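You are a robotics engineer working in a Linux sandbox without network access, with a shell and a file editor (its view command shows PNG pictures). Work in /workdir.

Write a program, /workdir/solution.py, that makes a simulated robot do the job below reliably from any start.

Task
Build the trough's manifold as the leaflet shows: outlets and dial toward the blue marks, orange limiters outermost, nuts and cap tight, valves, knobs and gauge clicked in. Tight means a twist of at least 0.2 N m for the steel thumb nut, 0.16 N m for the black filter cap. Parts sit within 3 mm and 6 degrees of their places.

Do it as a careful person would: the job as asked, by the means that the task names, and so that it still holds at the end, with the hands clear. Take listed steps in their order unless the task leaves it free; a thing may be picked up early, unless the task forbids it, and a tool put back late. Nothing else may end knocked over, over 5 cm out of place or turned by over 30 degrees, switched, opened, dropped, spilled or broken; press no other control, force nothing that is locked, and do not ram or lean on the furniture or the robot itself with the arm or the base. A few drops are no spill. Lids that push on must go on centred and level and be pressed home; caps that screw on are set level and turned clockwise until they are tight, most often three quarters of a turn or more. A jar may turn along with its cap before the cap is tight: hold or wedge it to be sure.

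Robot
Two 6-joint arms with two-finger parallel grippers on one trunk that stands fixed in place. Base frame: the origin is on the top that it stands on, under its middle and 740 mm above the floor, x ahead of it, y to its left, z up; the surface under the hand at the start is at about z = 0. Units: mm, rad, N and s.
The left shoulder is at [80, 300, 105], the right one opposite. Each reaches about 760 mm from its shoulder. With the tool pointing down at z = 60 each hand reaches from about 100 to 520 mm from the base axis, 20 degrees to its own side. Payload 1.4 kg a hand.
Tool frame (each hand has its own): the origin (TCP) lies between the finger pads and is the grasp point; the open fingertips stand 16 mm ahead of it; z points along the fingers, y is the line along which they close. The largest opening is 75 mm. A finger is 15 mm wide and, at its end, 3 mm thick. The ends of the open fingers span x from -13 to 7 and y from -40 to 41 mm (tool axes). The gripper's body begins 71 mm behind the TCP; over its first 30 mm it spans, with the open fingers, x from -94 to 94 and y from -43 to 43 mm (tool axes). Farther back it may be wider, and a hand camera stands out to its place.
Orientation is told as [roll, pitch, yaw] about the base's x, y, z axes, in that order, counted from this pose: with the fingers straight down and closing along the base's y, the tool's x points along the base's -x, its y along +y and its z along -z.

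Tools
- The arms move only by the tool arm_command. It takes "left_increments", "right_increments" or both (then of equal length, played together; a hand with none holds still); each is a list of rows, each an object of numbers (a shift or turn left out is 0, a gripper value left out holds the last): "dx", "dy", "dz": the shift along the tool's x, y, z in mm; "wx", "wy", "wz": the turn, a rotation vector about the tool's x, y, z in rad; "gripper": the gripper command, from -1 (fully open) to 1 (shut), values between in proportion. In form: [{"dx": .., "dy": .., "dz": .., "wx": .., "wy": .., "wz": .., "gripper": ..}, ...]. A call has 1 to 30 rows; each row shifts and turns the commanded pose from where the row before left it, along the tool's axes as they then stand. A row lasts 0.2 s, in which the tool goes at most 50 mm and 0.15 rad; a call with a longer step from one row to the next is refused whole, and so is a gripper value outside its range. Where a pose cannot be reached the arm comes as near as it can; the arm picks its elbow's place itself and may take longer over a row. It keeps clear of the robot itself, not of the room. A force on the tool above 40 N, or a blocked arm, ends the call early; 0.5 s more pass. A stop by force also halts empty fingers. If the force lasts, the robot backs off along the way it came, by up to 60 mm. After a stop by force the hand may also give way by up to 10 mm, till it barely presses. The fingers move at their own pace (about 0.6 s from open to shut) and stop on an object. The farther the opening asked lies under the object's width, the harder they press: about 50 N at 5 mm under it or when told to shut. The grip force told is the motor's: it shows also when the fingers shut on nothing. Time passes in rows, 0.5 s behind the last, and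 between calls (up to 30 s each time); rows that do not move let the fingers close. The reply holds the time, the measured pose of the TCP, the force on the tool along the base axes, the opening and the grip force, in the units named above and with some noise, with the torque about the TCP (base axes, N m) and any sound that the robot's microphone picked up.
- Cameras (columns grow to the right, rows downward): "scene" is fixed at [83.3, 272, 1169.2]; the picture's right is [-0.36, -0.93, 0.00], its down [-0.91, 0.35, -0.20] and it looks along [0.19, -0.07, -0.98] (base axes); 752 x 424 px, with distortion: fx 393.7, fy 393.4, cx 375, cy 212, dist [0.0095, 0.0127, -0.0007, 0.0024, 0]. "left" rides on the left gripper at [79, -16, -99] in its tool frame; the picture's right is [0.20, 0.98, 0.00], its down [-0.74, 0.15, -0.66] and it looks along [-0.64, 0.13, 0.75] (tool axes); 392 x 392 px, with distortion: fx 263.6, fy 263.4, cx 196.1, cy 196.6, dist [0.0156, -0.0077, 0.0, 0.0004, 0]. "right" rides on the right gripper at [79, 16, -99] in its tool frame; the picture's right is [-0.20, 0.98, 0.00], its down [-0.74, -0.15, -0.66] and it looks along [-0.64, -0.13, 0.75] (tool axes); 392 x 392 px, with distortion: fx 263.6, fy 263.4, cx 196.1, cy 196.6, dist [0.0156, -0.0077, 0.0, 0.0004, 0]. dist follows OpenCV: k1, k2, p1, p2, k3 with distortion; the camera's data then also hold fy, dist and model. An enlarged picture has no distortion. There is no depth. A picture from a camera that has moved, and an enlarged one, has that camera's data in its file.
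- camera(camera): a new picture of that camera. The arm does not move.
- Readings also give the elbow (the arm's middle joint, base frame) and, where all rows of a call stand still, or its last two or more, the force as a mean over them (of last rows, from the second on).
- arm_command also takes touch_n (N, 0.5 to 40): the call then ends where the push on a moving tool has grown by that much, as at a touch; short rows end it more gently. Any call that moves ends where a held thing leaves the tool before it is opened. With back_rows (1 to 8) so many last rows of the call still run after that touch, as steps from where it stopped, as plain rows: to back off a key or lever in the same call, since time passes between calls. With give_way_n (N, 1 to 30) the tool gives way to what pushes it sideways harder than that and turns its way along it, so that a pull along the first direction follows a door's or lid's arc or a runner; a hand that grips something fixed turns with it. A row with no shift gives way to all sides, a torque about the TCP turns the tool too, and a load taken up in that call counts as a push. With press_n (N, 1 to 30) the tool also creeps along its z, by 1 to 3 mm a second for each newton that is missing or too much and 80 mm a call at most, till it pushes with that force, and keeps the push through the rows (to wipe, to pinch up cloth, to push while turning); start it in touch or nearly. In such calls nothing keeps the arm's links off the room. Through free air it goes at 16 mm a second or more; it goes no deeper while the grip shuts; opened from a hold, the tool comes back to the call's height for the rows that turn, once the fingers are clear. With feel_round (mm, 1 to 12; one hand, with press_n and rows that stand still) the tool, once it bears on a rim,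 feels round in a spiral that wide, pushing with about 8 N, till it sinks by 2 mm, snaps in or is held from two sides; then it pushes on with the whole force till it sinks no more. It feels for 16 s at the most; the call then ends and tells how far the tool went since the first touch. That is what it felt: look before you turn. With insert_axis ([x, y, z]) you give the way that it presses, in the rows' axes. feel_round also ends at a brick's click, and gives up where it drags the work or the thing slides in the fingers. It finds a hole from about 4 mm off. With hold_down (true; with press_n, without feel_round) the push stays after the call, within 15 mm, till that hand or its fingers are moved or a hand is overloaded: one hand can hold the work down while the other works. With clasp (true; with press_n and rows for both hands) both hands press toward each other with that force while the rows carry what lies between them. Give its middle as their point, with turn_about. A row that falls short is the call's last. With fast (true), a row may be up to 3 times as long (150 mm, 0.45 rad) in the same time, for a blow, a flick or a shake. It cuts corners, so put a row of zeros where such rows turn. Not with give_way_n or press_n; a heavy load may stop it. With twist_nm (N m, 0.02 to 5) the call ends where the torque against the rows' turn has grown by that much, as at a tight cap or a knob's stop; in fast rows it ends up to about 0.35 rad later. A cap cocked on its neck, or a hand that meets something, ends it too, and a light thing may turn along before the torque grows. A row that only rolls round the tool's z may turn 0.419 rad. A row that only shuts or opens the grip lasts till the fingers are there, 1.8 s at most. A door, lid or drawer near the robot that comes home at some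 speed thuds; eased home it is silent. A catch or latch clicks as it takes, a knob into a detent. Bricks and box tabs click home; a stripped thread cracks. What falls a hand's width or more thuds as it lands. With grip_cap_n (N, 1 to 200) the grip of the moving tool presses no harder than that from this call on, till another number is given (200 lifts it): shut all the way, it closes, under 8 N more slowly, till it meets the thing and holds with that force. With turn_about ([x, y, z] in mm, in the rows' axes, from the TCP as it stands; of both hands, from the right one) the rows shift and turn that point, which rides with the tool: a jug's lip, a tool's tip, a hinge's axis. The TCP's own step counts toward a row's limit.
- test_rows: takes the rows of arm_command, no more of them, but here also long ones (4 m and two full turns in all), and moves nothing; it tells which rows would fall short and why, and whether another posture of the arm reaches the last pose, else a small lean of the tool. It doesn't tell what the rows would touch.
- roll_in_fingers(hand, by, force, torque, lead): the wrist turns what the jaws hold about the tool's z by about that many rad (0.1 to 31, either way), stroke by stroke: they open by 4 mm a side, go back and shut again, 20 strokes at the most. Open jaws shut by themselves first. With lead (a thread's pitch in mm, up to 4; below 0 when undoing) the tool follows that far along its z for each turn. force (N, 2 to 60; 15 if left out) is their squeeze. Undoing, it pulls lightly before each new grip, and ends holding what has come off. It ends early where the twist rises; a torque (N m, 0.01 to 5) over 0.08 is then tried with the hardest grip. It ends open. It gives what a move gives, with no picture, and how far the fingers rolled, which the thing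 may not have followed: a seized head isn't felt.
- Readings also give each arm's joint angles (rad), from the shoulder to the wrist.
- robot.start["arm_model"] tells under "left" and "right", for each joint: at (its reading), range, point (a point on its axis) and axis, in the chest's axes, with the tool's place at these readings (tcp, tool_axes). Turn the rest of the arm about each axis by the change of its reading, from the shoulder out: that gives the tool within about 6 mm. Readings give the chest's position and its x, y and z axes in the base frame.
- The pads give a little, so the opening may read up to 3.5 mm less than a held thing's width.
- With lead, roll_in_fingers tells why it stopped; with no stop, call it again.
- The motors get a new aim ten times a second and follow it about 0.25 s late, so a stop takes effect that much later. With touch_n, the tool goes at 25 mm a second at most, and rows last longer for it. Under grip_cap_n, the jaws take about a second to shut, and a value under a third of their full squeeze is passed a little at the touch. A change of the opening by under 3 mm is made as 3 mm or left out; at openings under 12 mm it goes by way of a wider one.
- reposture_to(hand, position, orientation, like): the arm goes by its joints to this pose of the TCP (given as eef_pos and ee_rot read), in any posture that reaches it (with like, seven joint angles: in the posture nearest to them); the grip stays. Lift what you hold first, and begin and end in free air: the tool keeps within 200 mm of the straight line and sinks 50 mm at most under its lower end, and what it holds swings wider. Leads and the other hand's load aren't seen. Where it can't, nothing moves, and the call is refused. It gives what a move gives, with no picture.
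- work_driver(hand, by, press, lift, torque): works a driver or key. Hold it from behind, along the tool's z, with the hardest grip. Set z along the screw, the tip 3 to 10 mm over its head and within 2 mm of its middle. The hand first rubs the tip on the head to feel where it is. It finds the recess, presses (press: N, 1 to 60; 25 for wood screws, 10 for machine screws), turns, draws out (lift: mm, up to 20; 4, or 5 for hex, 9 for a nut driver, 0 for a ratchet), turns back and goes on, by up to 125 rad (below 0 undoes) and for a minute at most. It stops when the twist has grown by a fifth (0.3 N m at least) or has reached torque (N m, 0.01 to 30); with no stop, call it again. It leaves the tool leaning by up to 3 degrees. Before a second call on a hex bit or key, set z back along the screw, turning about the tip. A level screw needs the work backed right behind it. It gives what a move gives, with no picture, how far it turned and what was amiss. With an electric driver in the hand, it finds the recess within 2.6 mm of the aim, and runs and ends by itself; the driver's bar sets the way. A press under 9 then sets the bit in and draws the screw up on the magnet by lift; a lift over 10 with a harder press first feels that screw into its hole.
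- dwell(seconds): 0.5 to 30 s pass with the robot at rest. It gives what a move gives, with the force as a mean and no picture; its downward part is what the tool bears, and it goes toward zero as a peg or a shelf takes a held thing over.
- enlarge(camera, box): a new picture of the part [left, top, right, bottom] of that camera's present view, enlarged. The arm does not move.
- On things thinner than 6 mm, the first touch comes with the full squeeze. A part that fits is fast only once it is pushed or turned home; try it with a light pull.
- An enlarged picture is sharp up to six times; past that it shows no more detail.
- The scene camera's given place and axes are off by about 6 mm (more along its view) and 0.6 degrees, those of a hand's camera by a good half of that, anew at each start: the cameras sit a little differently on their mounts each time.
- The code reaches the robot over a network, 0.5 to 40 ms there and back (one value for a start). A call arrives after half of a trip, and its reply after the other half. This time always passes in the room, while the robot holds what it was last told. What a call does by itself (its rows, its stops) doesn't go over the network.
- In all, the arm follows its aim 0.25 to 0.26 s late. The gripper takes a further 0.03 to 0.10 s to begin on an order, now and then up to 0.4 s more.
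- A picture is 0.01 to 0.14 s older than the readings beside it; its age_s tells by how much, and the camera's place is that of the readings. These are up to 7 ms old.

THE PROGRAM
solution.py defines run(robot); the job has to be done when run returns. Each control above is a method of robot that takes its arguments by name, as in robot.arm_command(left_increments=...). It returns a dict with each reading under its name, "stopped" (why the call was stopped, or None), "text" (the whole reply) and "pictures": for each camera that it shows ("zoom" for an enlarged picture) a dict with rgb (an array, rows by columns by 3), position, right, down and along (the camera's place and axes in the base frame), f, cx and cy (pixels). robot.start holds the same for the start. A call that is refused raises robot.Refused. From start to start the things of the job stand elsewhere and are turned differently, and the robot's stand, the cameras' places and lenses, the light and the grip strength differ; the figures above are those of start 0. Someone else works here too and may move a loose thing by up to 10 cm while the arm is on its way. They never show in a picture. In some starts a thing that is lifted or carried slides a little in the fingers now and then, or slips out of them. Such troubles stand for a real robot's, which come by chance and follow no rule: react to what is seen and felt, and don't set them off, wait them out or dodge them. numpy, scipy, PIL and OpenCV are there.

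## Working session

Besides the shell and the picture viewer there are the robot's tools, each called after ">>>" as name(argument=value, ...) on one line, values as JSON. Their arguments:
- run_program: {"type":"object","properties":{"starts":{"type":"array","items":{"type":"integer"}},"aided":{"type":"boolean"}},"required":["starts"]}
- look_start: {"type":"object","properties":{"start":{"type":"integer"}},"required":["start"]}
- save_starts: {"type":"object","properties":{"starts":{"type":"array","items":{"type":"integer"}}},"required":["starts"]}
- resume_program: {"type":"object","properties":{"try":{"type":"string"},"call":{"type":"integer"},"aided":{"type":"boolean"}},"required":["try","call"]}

Start 0 reads:
t: 0.0
left_eef_pos: [398.4, 294.4, 116.8]
left_ee_rot: [-0.01, 0.005, 0.003]
left_contact_force: [-0.3, 0.0, 0.3]
left_ft_torque: [-0.04, 0.0, 0.02]
left_grip_width: 74.9
left_grip_force: 0.0
left_joint angles: [0.009, 0.438, 0.0, 1.323, 1.386, 1.56, 0.012]
left_elbow: [191.9, 298.9, 344.1]
right_eef_pos: [398.2, -293.9, 121.2]
right_ee_rot: [0.015, 0.019, -0.005]
right_contact_force: [0.1, 0.2, -0.6]
right_ft_torque: [0.0, -0.01, -0.03]
right_grip_width: 74.9
right_grip_force: 0.1
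right_joint angles: [0.009, 0.454, 0.0, 1.286, 1.422, 1.555, 0.014]
right_elbow: [196.1, -299.0, 342.1]
chest position: [0.1, -0.2, 105.0]
chest axes: [[1.0, 0.0, 0.0], [0.0, 1.0, 0.0], [0.0, 0.0, 1.0]]
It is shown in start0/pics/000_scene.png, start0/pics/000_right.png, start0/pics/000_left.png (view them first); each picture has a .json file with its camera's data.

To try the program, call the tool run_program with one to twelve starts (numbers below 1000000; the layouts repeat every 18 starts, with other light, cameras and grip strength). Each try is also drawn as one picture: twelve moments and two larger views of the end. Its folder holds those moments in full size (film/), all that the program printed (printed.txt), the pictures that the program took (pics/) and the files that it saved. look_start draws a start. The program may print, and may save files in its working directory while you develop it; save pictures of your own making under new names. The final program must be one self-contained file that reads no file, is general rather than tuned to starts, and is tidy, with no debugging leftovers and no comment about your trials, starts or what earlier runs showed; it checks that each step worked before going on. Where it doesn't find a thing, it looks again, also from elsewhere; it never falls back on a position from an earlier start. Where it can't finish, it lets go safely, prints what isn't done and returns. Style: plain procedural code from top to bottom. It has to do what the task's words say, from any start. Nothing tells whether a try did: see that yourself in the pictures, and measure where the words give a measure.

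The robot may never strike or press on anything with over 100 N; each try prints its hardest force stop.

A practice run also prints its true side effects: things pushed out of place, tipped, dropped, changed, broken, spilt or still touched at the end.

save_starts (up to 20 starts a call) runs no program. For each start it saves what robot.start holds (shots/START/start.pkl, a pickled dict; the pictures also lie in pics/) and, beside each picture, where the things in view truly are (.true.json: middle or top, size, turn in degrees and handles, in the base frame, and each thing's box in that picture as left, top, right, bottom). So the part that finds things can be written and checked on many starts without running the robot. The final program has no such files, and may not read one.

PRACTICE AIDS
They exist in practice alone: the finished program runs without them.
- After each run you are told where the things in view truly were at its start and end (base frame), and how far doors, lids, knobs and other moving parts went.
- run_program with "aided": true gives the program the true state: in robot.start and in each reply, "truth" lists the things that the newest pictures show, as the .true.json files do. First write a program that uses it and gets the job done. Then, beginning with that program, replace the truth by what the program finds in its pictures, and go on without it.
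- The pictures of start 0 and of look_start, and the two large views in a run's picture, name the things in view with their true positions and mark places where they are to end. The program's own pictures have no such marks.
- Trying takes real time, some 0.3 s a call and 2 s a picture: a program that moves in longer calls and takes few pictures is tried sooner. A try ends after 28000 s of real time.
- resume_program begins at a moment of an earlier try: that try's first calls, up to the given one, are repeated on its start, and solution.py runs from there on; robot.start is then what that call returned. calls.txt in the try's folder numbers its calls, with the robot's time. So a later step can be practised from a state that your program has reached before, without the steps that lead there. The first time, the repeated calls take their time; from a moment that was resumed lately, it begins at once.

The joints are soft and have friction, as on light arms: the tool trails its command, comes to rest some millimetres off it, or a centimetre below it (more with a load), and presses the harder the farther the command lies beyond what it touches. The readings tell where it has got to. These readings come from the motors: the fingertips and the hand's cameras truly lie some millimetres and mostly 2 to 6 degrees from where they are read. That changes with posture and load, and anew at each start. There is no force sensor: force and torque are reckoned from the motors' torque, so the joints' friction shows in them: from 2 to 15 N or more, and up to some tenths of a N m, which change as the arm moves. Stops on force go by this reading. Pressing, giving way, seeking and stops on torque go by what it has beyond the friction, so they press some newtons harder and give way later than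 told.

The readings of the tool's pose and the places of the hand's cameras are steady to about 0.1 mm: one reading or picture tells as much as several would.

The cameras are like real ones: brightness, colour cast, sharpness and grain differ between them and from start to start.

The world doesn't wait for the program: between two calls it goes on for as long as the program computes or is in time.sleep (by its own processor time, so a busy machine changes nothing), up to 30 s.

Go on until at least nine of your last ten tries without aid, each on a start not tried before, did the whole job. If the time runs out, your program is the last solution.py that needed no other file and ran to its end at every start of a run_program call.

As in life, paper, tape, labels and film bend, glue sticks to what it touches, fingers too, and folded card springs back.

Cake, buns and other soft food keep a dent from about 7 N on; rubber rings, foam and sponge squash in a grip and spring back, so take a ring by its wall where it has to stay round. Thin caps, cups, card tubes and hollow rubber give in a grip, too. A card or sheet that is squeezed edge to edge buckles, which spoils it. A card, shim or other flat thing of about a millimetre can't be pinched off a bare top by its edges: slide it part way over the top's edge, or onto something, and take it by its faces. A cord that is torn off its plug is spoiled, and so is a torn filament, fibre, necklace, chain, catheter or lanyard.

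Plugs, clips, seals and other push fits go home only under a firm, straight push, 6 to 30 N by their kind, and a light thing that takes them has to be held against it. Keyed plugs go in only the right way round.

```bash
cd /workdir; ls -laR . | head -50; cat start0/pics/*.json; nproc; free -g
```

```text
.:
total 16
drwxr-xr-x  4 agent agent 4096 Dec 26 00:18 .
drwxr-xr-x 22 root  root  4096 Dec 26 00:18 ..
drwxr-xr-x  2 agent agent 4096 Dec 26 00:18 pics
drwxr-xr-x  3 agent agent 4096 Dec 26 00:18 start0

./pics:
total 8
drwxr-xr-x 2 agent agent 4096 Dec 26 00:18 .
drwxr-xr-x 4 agent agent 4096 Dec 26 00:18 ..

./start0:
total 12
drwxr-xr-x 3 agent agent 4096 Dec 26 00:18 .
drwxr-xr-x 4 agent agent 4096 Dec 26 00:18 ..
drwxr-xr-x 2 agent agent 4096 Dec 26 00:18 pics

./start0/pics:
total 944
drwxr-xr-x 2 agent agent   4096 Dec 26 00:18 .
drwxr-xr-x 3 agent agent   4096 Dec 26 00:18 ..
-rw-r--r-- 1 agent agent    271 Jan  1  1970 000_left.json
-rw-r--r-- 1 agent agent 228081 Jan  1  1970 000_left.png
-rw-r--r-- 1 agent agent    272 Jan  1  1970 000_right.json
-rw-r--r-- 1 agent agent 228159 Jan  1  1970 000_right.png
-rw-r--r-- 1 agent agent    274 Jan  1  1970 000_scene.json
-rw-r--r-- 1 agent agent 484498 Jan  1  1970 000_scene.png
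{"position": [318.9, 278.7, 216.6], "right": [-0.2054, 0.9787, -0.0086], "down": [0.7415, 0.1613, 0.6512], "along": [0.6387, 0.1274, -0.7588], "f": 263.6, "cx": 196.1, "cy": 196.6, "fy": 263.4, "dist": [0.0156, -0.0077, 0.0, 0.0004, 0], "model": "radial", "age_s": 0.025}{"position": [321.5, -278.5, 222.2], "right": [0.2088, 0.9779, 0.0112], "down": [0.7501, -0.1674, 0.6398], "along": [0.6276, -0.1252, -0.7685], "f": 263.6, "cx": 196.1, "cy": 196.6, "fy": 263.4, "dist": [0.0156, -0.0077, 0.0, 0.0004, 0], "model": "radial", "age_s": 0.044}{"position": [83.3, 272.0, 1169.2], "right": [-0.3585, -0.9335, 0.0], "down": [-0.9138, 0.3509, -0.2047], "along": [0.1911, -0.0734, -0.9788], "f": 393.7, "cx": 375.0, "cy": 212.0, "fy": 393.4, "dist": [0.0095, 0.0127, -0.0007, 0.0024, 0], "model": "radial", "age_s": 0.023}2
               total        used        free      shared  buff/cache   available
Mem:               3           0           3           0           0           3
Swap:              0           0           0
```

View /workdir/start0/pics/000_scene.png

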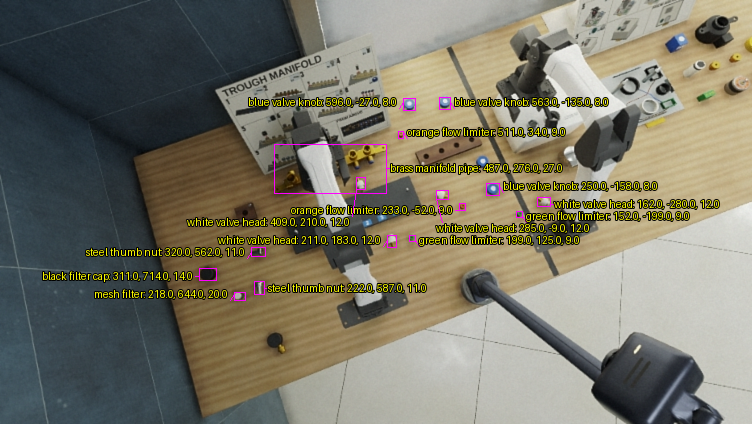

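View /workdir/start0/pics/000_right.png

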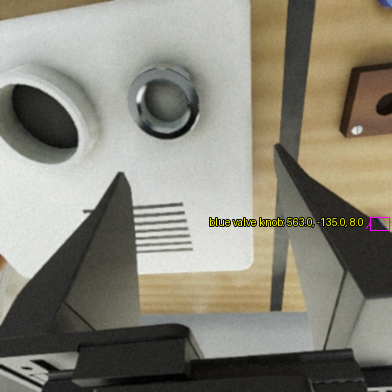

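View /workdir/start0/pics/000_left.png

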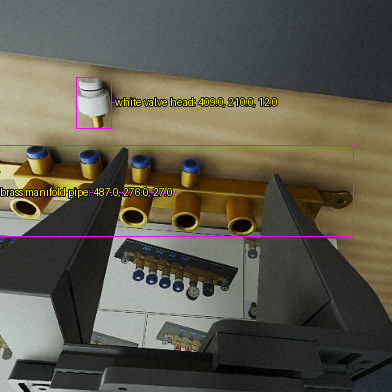

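>>> save_starts(starts=[0,1,2,3,4,5,6,7,8,9,10,11,12,13,14,15,16,17])

```text
shots/0: start.pkl, pics/000_scene.true.json, pics/000_right.true.json, pics/000_left.true.json
shots/1: start.pkl, pics/000_scene.true.json, pics/000_right.true.json, pics/000_left.true.json
shots/2: start.pkl, pics/000_scene.true.json, pics/000_right.true.json, pics/000_left.true.json
shots/3: start.pkl, pics/000_scene.true.json, pics/000_right.true.json, pics/000_left.true.json
shots/4: start.pkl, pics/000_scene.true.json, pics/000_right.true.json, pics/000_left.true.json
shots/5: start.pkl, pics/000_scene.true.json, pics/000_right.true.json, pics/000_left.true.json
shots/6: start.pkl, pics/000_scene.true.json, pics/000_right.true.json, pics/000_left.true.json
shots/7: start.pkl, pics/000_scene.true.json, pics/000_right.true.json, pics/000_left.true.json
shots/8: start.pkl, pics/000_scene.true.json, pics/000_right.true.json, pics/000_left.true.json
shots/9: start.pkl, pics/000_scene.true.json, pics/000_right.true.json, pics/000_left.true.json
shots/10: start.pkl, pics/000_scene.true.json, pics/000_right.true.json, pics/000_left.true.json
shots/11: start.pkl, pics/000_scene.true.json, pics/000_right.true.json, pics/000_left.true.json
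shots/12: start.pkl, pics/000_scene.true.json, pics/000_right.true.json, pics/000_left.true.json
shots/13: start.pkl, pics/000_scene.true.json, pics/000_right.true.json, pics/000_left.true.json
shots/14: start.pkl, pics/000_scene.true.json, pics/000_right.true.json, pics/000_left.true.json
shots/15: start.pkl, pics/000_scene.true.json, pics/000_right.true.json, pics/000_left.true.json
shots/16: start.pkl, pics/000_scene.true.json, pics/000_right.true.json, pics/000_left.true.json
shots/17: start.pkl, pics/000_scene.true.json, pics/000_right.true.json, pics/000_left.true.json
```

>>> look_start(start=1)

```text
t: 0.0
left_eef_pos: [398.5, 295.3, 116.5]
left_ee_rot: [-0.005, 0.005, 0.003]
left_contact_force: [-0.2, -0.9, -0.7]
left_ft_torque: [0.0, 0.0, 0.02]
left_grip_width: 75.0
left_grip_force: 0.1
left_joint angles: [0.009, 0.438, 0.0, 1.325, 1.386, 1.566, 0.012]
left_elbow: [191.9, 299.1, 344.1]
right_eef_pos: [397.5, -295.4, 121.5]
right_ee_rot: [0.009, 0.021, -0.007]
right_contact_force: [-0.4, 0.4, -0.1]
right_ft_torque: [0.01, 0.0, -0.03]
right_grip_width: 75.0
right_grip_force: 0.0
right_joint angles: [0.007, 0.452, 0.0, 1.288, 1.424, 1.562, 0.014]
right_elbow: [195.0, -298.9, 343.1]
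chest position: [-0.0, -0.1, 105.2]
chest axes: [[1.0, 0.0, 0.0], [0.0, 1.0, 0.0], [0.0, 0.0, 1.0]]
pictures: runs/002_start1/pics/000_scene.png, runs/002_start1/pics/000_right.png, runs/002_start1/pics/000_left.png
```

```bash
cd /workdir; ls -R shots/0 runs; cat shots/0/pics/000_scene.true.json; echo; cat shots/0/pics/000_left.true.json; python3 -c "
import pickle
d=pickle.load(open('shots/0/start.pkl','rb'))
for k,v in d.items():
    if k=='pictures':
        for c,p in v.items(): print(c,{a:(b if a!='rgb' else b.shape) for a,b in p.items()})
    else: print(k,repr(v))
"; python3 -V; pip list 2>/dev/null
```

```text
runs:
002_start1

runs/002_start1:
pics

runs/002_start1/pics:
000_left.json
000_left.png
000_right.json
000_right.png
000_scene.json
000_scene.png

shots/0:
pics
start.pkl

shots/0/pics:
000_left.json
000_left.png
000_left.true.json
000_right.json
000_right.png
000_right.true.json
000_scene.json
000_scene.png
000_scene.true.json
{"time_s": 0.0, "things": [{"name": "brass manifold pipe", "centre": [487.0, 276.0, 27.0], "size": [372.0, 67.0, 54.0], "yaw": -89.0, "tilt": 0, "foot_top_z": [0.0, 54.0], "box": [274, 144, 386, 193]}, {"name": "mesh filter", "centre": [218.0, 644.0, 20.0], "size": [19.0, 19.0, 40.0], "yaw": 132.0, "tilt": 0, "foot_top_z": [0.0, 40.0], "box": [234, 292, 245, 300]}, {"name": "orange flow limiter", "centre": [511.0, 34.0, 9.0], "size": [16.0, 16.0, 18.0], "yaw": 4.0, "tilt": 0, "foot_top_z": [0.0, 18.0], "box": [398, 131, 403, 138]}, {"name": "green flow limiter", "centre": [199.0, 125.0, 9.0], "size": [16.0, 16.0, 18.0], "yaw": 92.0, "tilt": 0, "foot_top_z": [0.0, 18.0], "box": [409, 235, 415, 241]}, {"name": "green flow limiter", "centre": [152.0, -199.0, 9.0], "size": [16.0, 16.0, 18.0], "yaw": -82.0, "tilt": 0, "foot_top_z": [0.0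, 18.0], "box": [516, 211, 522, 217]}, {"name": "orange flow limiter", "centre": [233.0, -52.0, 9.0], "size": [16.0, 16.0, 18.0], "yaw": 38.0, "tilt": 0, "foot_top_z": [0.0, 18.0], "box": [459, 203, 465, 210]}, {"name": "steel thumb nut", "centre": [320.0, 562.0, 11.0], "size": [25.0, 25.0, 33.0], "yaw": 80.0, "tilt": 77, "foot_top_z": [-5.0, 27.0], "box": [251, 247, 265, 256]}, {"name": "steel thumb nut", "centre": [222.0, 587.0, 11.0], "size": [25.0, 25.0, 33.0], "yaw": 164.0, "tilt": 77, "foot_top_z": [-5.0, 27.0], "box": [254, 281, 264, 294]}, {"name": "black filter cap", "centre": [311.0, 714.0, 14.0], "size": [37.0, 37.0, 28.0], "yaw": 152.0, "tilt": 0, "foot_top_z": [0.0, 28.0], "box": [199, 268, 216, 280]}, {"name": "white valve head", "centre": [409.0, 210.0, 12.0], "size": [24.0, 24.0, 37.0], "yaw": -177.0, "tilt": 90, "foot_top_z": [0.0, 24.0], "box": [356, 177, 365, 189]}, {"name": "blue valve knob", "centre": [250.0, -158.0, 8.0], "size": [35.0, 35.0, 15.0], "yaw": -70.0, "tilt": 0, "foot_top_z": [0.0, 15.0], "box": [486, 183, 499, 195]}, {"name": "white valve head", "centre": [162.0, -280.0, 12.0], "size": [24.0, 24.0, 37.0], "yaw": -141.0, "tilt": 90, "foot_top_z": [0.0, 24.0], "box": [537, 197, 550, 206]}, {"name": "blue valve knob", "centre": [596.0, -27.0, 8.0], "size": [35.0, 35.0, 15.0], "yaw": -4.0, "tilt": 0, "foot_top_z": [0.0, 15.0], "box": [403, 98, 415, 110]}, {"name": "white valve head", "centre": [211.0, 183.0, 12.0], "size": [24.0, 24.0, 37.0], "yaw": -10.0, "tilt": 90, "foot_top_z": [0.0, 24.0], "box": [387, 235, 396, 247]}, {"name": "blue valve knob", "centre": [563.0, -135.0, 8.0], "size": [35.0, 35.0, 15.0], "yaw": -134.0, "tilt": 0, "foot_top_z": [0.0, 15.0], "box": [439, 97, 450, 109]}, {"name": "white valve head", "centre": [285.0, -9.0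, 12.0], "size": [24.0, 24.0, 37.0], "yaw": 51.0, "tilt": 90, "foot_top_z": [0.0, 24.0], "box": [436, 190, 448, 199]}]}
{"time_s": 0.0, "things": [{"name": "brass manifold pipe", "centre": [487.0, 276.0, 27.0], "size": [372.0, 67.0, 54.0], "yaw": -89.0, "tilt": 0, "foot_top_z": [0.0, 54.0], "box": [-1, 145, 353, 236]}, {"name": "mesh filter", "centre": [218.0, 644.0, 20.0], "size": [19.0, 19.0, 40.0], "yaw": 132.0, "tilt": 0, "foot_top_z": [0.0, 40.0]}, {"name": "orange flow limiter", "centre": [511.0, 34.0, 9.0], "size": [16.0, 16.0, 18.0], "yaw": 4.0, "tilt": 0, "foot_top_z": [0.0, 18.0]}, {"name": "green flow limiter", "centre": [199.0, 125.0, 9.0], "size": [16.0, 16.0, 18.0], "yaw": 92.0, "tilt": 0, "foot_top_z": [0.0, 18.0]}, {"name": "green flow limiter", "centre": [152.0, -199.0, 9.0], "size": [16.0, 16.0, 18.0], "yaw": -82.0, "tilt": 0, "foot_top_z": [0.0, 18.0]}, {"name": "orange flow limiter", "centre": [233.0, -52.0, 9.0], "size": [16.0, 16.0, 18.0], "yaw": 38.0, "tilt": 0, "foot_top_z": [0.0, 18.0]}, {"name": "steel thumb nut", "centre": [320.0, 562.0, 11.0], "size": [25.0, 25.0, 33.0], "yaw": 80.0, "tilt": 77, "foot_top_z": [-5.0, 27.0]}, {"name": "steel thumb nut", "centre": [222.0, 587.0, 11.0], "size": [25.0, 25.0, 33.0], "yaw": 164.0, "tilt": 77, "foot_top_z": [-5.0, 27.0]}, {"name": "black filter cap", "centre": [311.0, 714.0, 14.0], "size": [37.0, 37.0, 28.0], "yaw": 152.0, "tilt": 0, "foot_top_z": [0.0, 28.0]}, {"name": "white valve head", "centre": [409.0, 210.0, 12.0], "size": [24.0, 24.0, 37.0], "yaw": -177.0, "tilt": 90, "foot_top_z": [0.0, 24.0], "box": [76, 77, 111, 128]}, {"name": "blue valve knob", "centre": [250.0, -158.0, 8.0], "size": [35.0, 35.0, 15.0], "yaw": -70.0, "tilt": 0, "foot_top_z": [0.0, 15.0]}, {"name": "white valve head", "centre":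 [162.0, -280.0, 12.0], "size": [24.0, 24.0, 37.0], "yaw": -141.0, "tilt": 90, "foot_top_z": [0.0, 24.0]}, {"name": "blue valve knob", "centre": [596.0, -27.0, 8.0], "size": [35.0, 35.0, 15.0], "yaw": -4.0, "tilt": 0, "foot_top_z": [0.0, 15.0]}, {"name": "white valve head", "centre": [211.0, 183.0, 12.0], "size": [24.0, 24.0, 37.0], "yaw": -10.0, "tilt": 90, "foot_top_z": [0.0, 24.0]}, {"name": "blue valve knob", "centre": [563.0, -135.0, 8.0], "size": [35.0, 35.0, 15.0], "yaw": -134.0, "tilt": 0, "foot_top_z": [0.0, 15.0]}, {"name": "white valve head", "centre": [285.0, -9.0, 12.0], "size": [24.0, 24.0, 37.0], "yaw": 51.0, "tilt": 90, "foot_top_z": [0.0, 24.0]}]}stopped None
text 't: 0.0\nleft_eef_pos: [398.4, 294.4, 116.8]\nleft_ee_rot: [-0.01, 0.005, 0.003]\nleft_contact_force: [-0.3, 0.0, 0.3]\nleft_ft_torque: [-0.04, 0.0, 0.02]\nleft_grip_width: 74.9\nleft_grip_force: 0.0\nleft_joint angles: [0.009, 0.438, 0.0, 1.323, 1.386, 1.56, 0.012]\nleft_elbow: [191.9, 298.9, 344.1]\nright_eef_pos: [398.2, -293.9, 121.2]\nright_ee_rot: [0.015, 0.019, -0.005]\nright_contact_force: [0.1, 0.2, -0.6]\nright_ft_torque: [0.0, -0.01, -0.03]\nright_grip_width: 74.9\nright_grip_force: 0.1\nright_joint angles: [0.009, 0.454, 0.0, 1.286, 1.422, 1.555, 0.014]\nright_elbow: [196.1, -299.0, 342.1]\nchest position: [0.1, -0.2, 105.0]\nchest axes: [[1.0, 0.0, 0.0], [0.0, 1.0, 0.0], [0.0, 0.0, 1.0]]'
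t 0.0
left_eef_pos [398.4, 294.4, 116.8]
left_ee_rot [-0.01, 0.005, 0.003]
left_contact_force [-0.3, 0.0, 0.3]
left_ft_torque [-0.04, 0.0, 0.02]
left_grip_width 74.9
left_grip_force 0.0
left_joint angles [0.009, 0.438, 0.0, 1.323, 1.386, 1.56, 0.012]
left_elbow [191.9, 298.9, 344.1]
right_eef_pos [398.2, -293.9, 121.2]
right_ee_rot [0.015, 0.019, -0.005]
right_contact_force [0.1, 0.2, -0.6]
right_ft_torque [0.0, -0.01, -0.03]
right_grip_width 74.9
right_grip_force 0.1
right_joint angles [0.009, 0.454, 0.0, 1.286, 1.422, 1.555, 0.014]
right_elbow [196.1, -299.0, 342.1]
chest position [0.1, -0.2, 105.0]
chest axes [[1.0, 0.0, 0.0], [0.0, 1.0, 0.0], [0.0, 0.0, 1.0]]
scene {'position': array([  83.3,  272. , 1169.2]), 'right': array([-0.3585, -0.9335,  0.    ]), 'down': array([-0.9138,  0.3509, -0.2047]), 'along': array([ 0.1911, -0.0734, -0.9788]), 'f': 393.7, 'cx': 375.0, 'cy': 212.0, 'fy': 393.4, 'dist': array([ 0.0095,  0.0127, -0.0007,  0.0024,  0.    ]), 'model': 'radial', 'age_s': 0.023, 'rgb': (424, 752, 3)}
right {'position': array([ 321.5, -278.5,  222.2]), 'right': array([0.2088, 0.9779, 0.0112]), 'down': array([ 0.7501, -0.1674,  0.6398]), 'along': array([ 0.6276, -0.1252, -0.7685]), 'f': 263.6, 'cx': 196.1, 'cy': 196.6, 'fy': 263.4, 'dist': array([ 0.0156, -0.0077,  0.    ,  0.0004,  0.    ]), 'model': 'radial', 'age_s': 0.044, 'rgb': (392, 392, 3)}
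left {'position': array([318.9, 278.7, 216.6]), 'right': array([-0.2054,  0.9787, -0.0086]), 'down': array([0.7415, 0.1613, 0.6512]), 'along': array([ 0.6387,  0.1274, -0.7588]), 'f': 263.6, 'cx': 196.1, 'cy': 196.6, 'fy': 263.4, 'dist': array([ 0.0156, -0.0077,  0.    ,  0.0004,  0.    ]), 'model': 'radial', 'age_s': 0.025, 'rgb': (392, 392, 3)}
arm_model {'left': {'at': [0.0096, 0.43755, 0.0, 1.32331, 1.38649, 1.56085, 0.01292], 'range': [[-2.58309, 3.01942], [-1.53589, 2.05949], [0.0, 0.0], [0.03491, 3.05433], [-1.53589, 1.53589], [0.03491, 3.10669], [-2.05949, 2.05949]], 'point': [[60.0, 300.0, -40.9], [80.0, 299.8, 0.0], [80.0, 299.8, 0.0], [191.8, 298.7, 239.2], [443.8, 296.3, 251.8], [482.8, 295.9, 177.6], [443.1, 296.0, 142.5]], 'axis': [[0.0, 0.0, -1.0], [0.0096, 1.0, 0.0], [0.0, 0.0, 0.0], [0.0096, 1.0, 0.0], [0.0096, 1.0, 0.0], [0.9999, -0.0096, -0.0058], [0.0059, 0.01, 0.9999]], 'slides': [False, False, False, False, False, False, False], 'tcp': [398.4, 294.5, 11.8], 'tool_axes': [[-1.0, -0.0034, 0.0059], [-0.0035, 0.9999, -0.01], [-0.0059, -0.01, -0.9999]]}, 'right': {'at': [0.00855, 0.45291, 0.0, 1.28596, 1.42244, 1.55526, 0.01326], 'range': [[-2.58309, 3.01942], [-1.53589, 2.05949], [0.0, 0.0], [0.03491, 3.05433], [-1.53589, 1.53589], [0.03491, 3.10669], [-2.05949, 2.05949]], 'point': [[60.0, -300.0, -40.9], [80.0, -299.8, 0.0], [80.0, -299.8, 0.0], [195.5, -298.8, 237.4], [447.1, -296.6, 255.6], [485.1, -296.3, 180.8], [444.9, -296.1, 146.3]], 'axis': [[0.0, 0.0, 1.0], [-0.0086, 1.0, 0.0], [0.0, 0.0, 0.0], [-0.0086, 1.0, 0.0], [-0.0086, 1.0, 0.0], [-0.9998, -0.0086, 0.0198], [-0.0199, 0.0154, -0.9997]], 'slides': [False, False, False, False, False, False, False], 'tcp': [398.3, -293.9, 16.2], 'tool_axes': [[-0.9998, 0.0046, 0.02], [0.0049, 0.9999, 0.0153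], [-0.0199, 0.0154, -0.9997]]}}
Python 3.13.15
```

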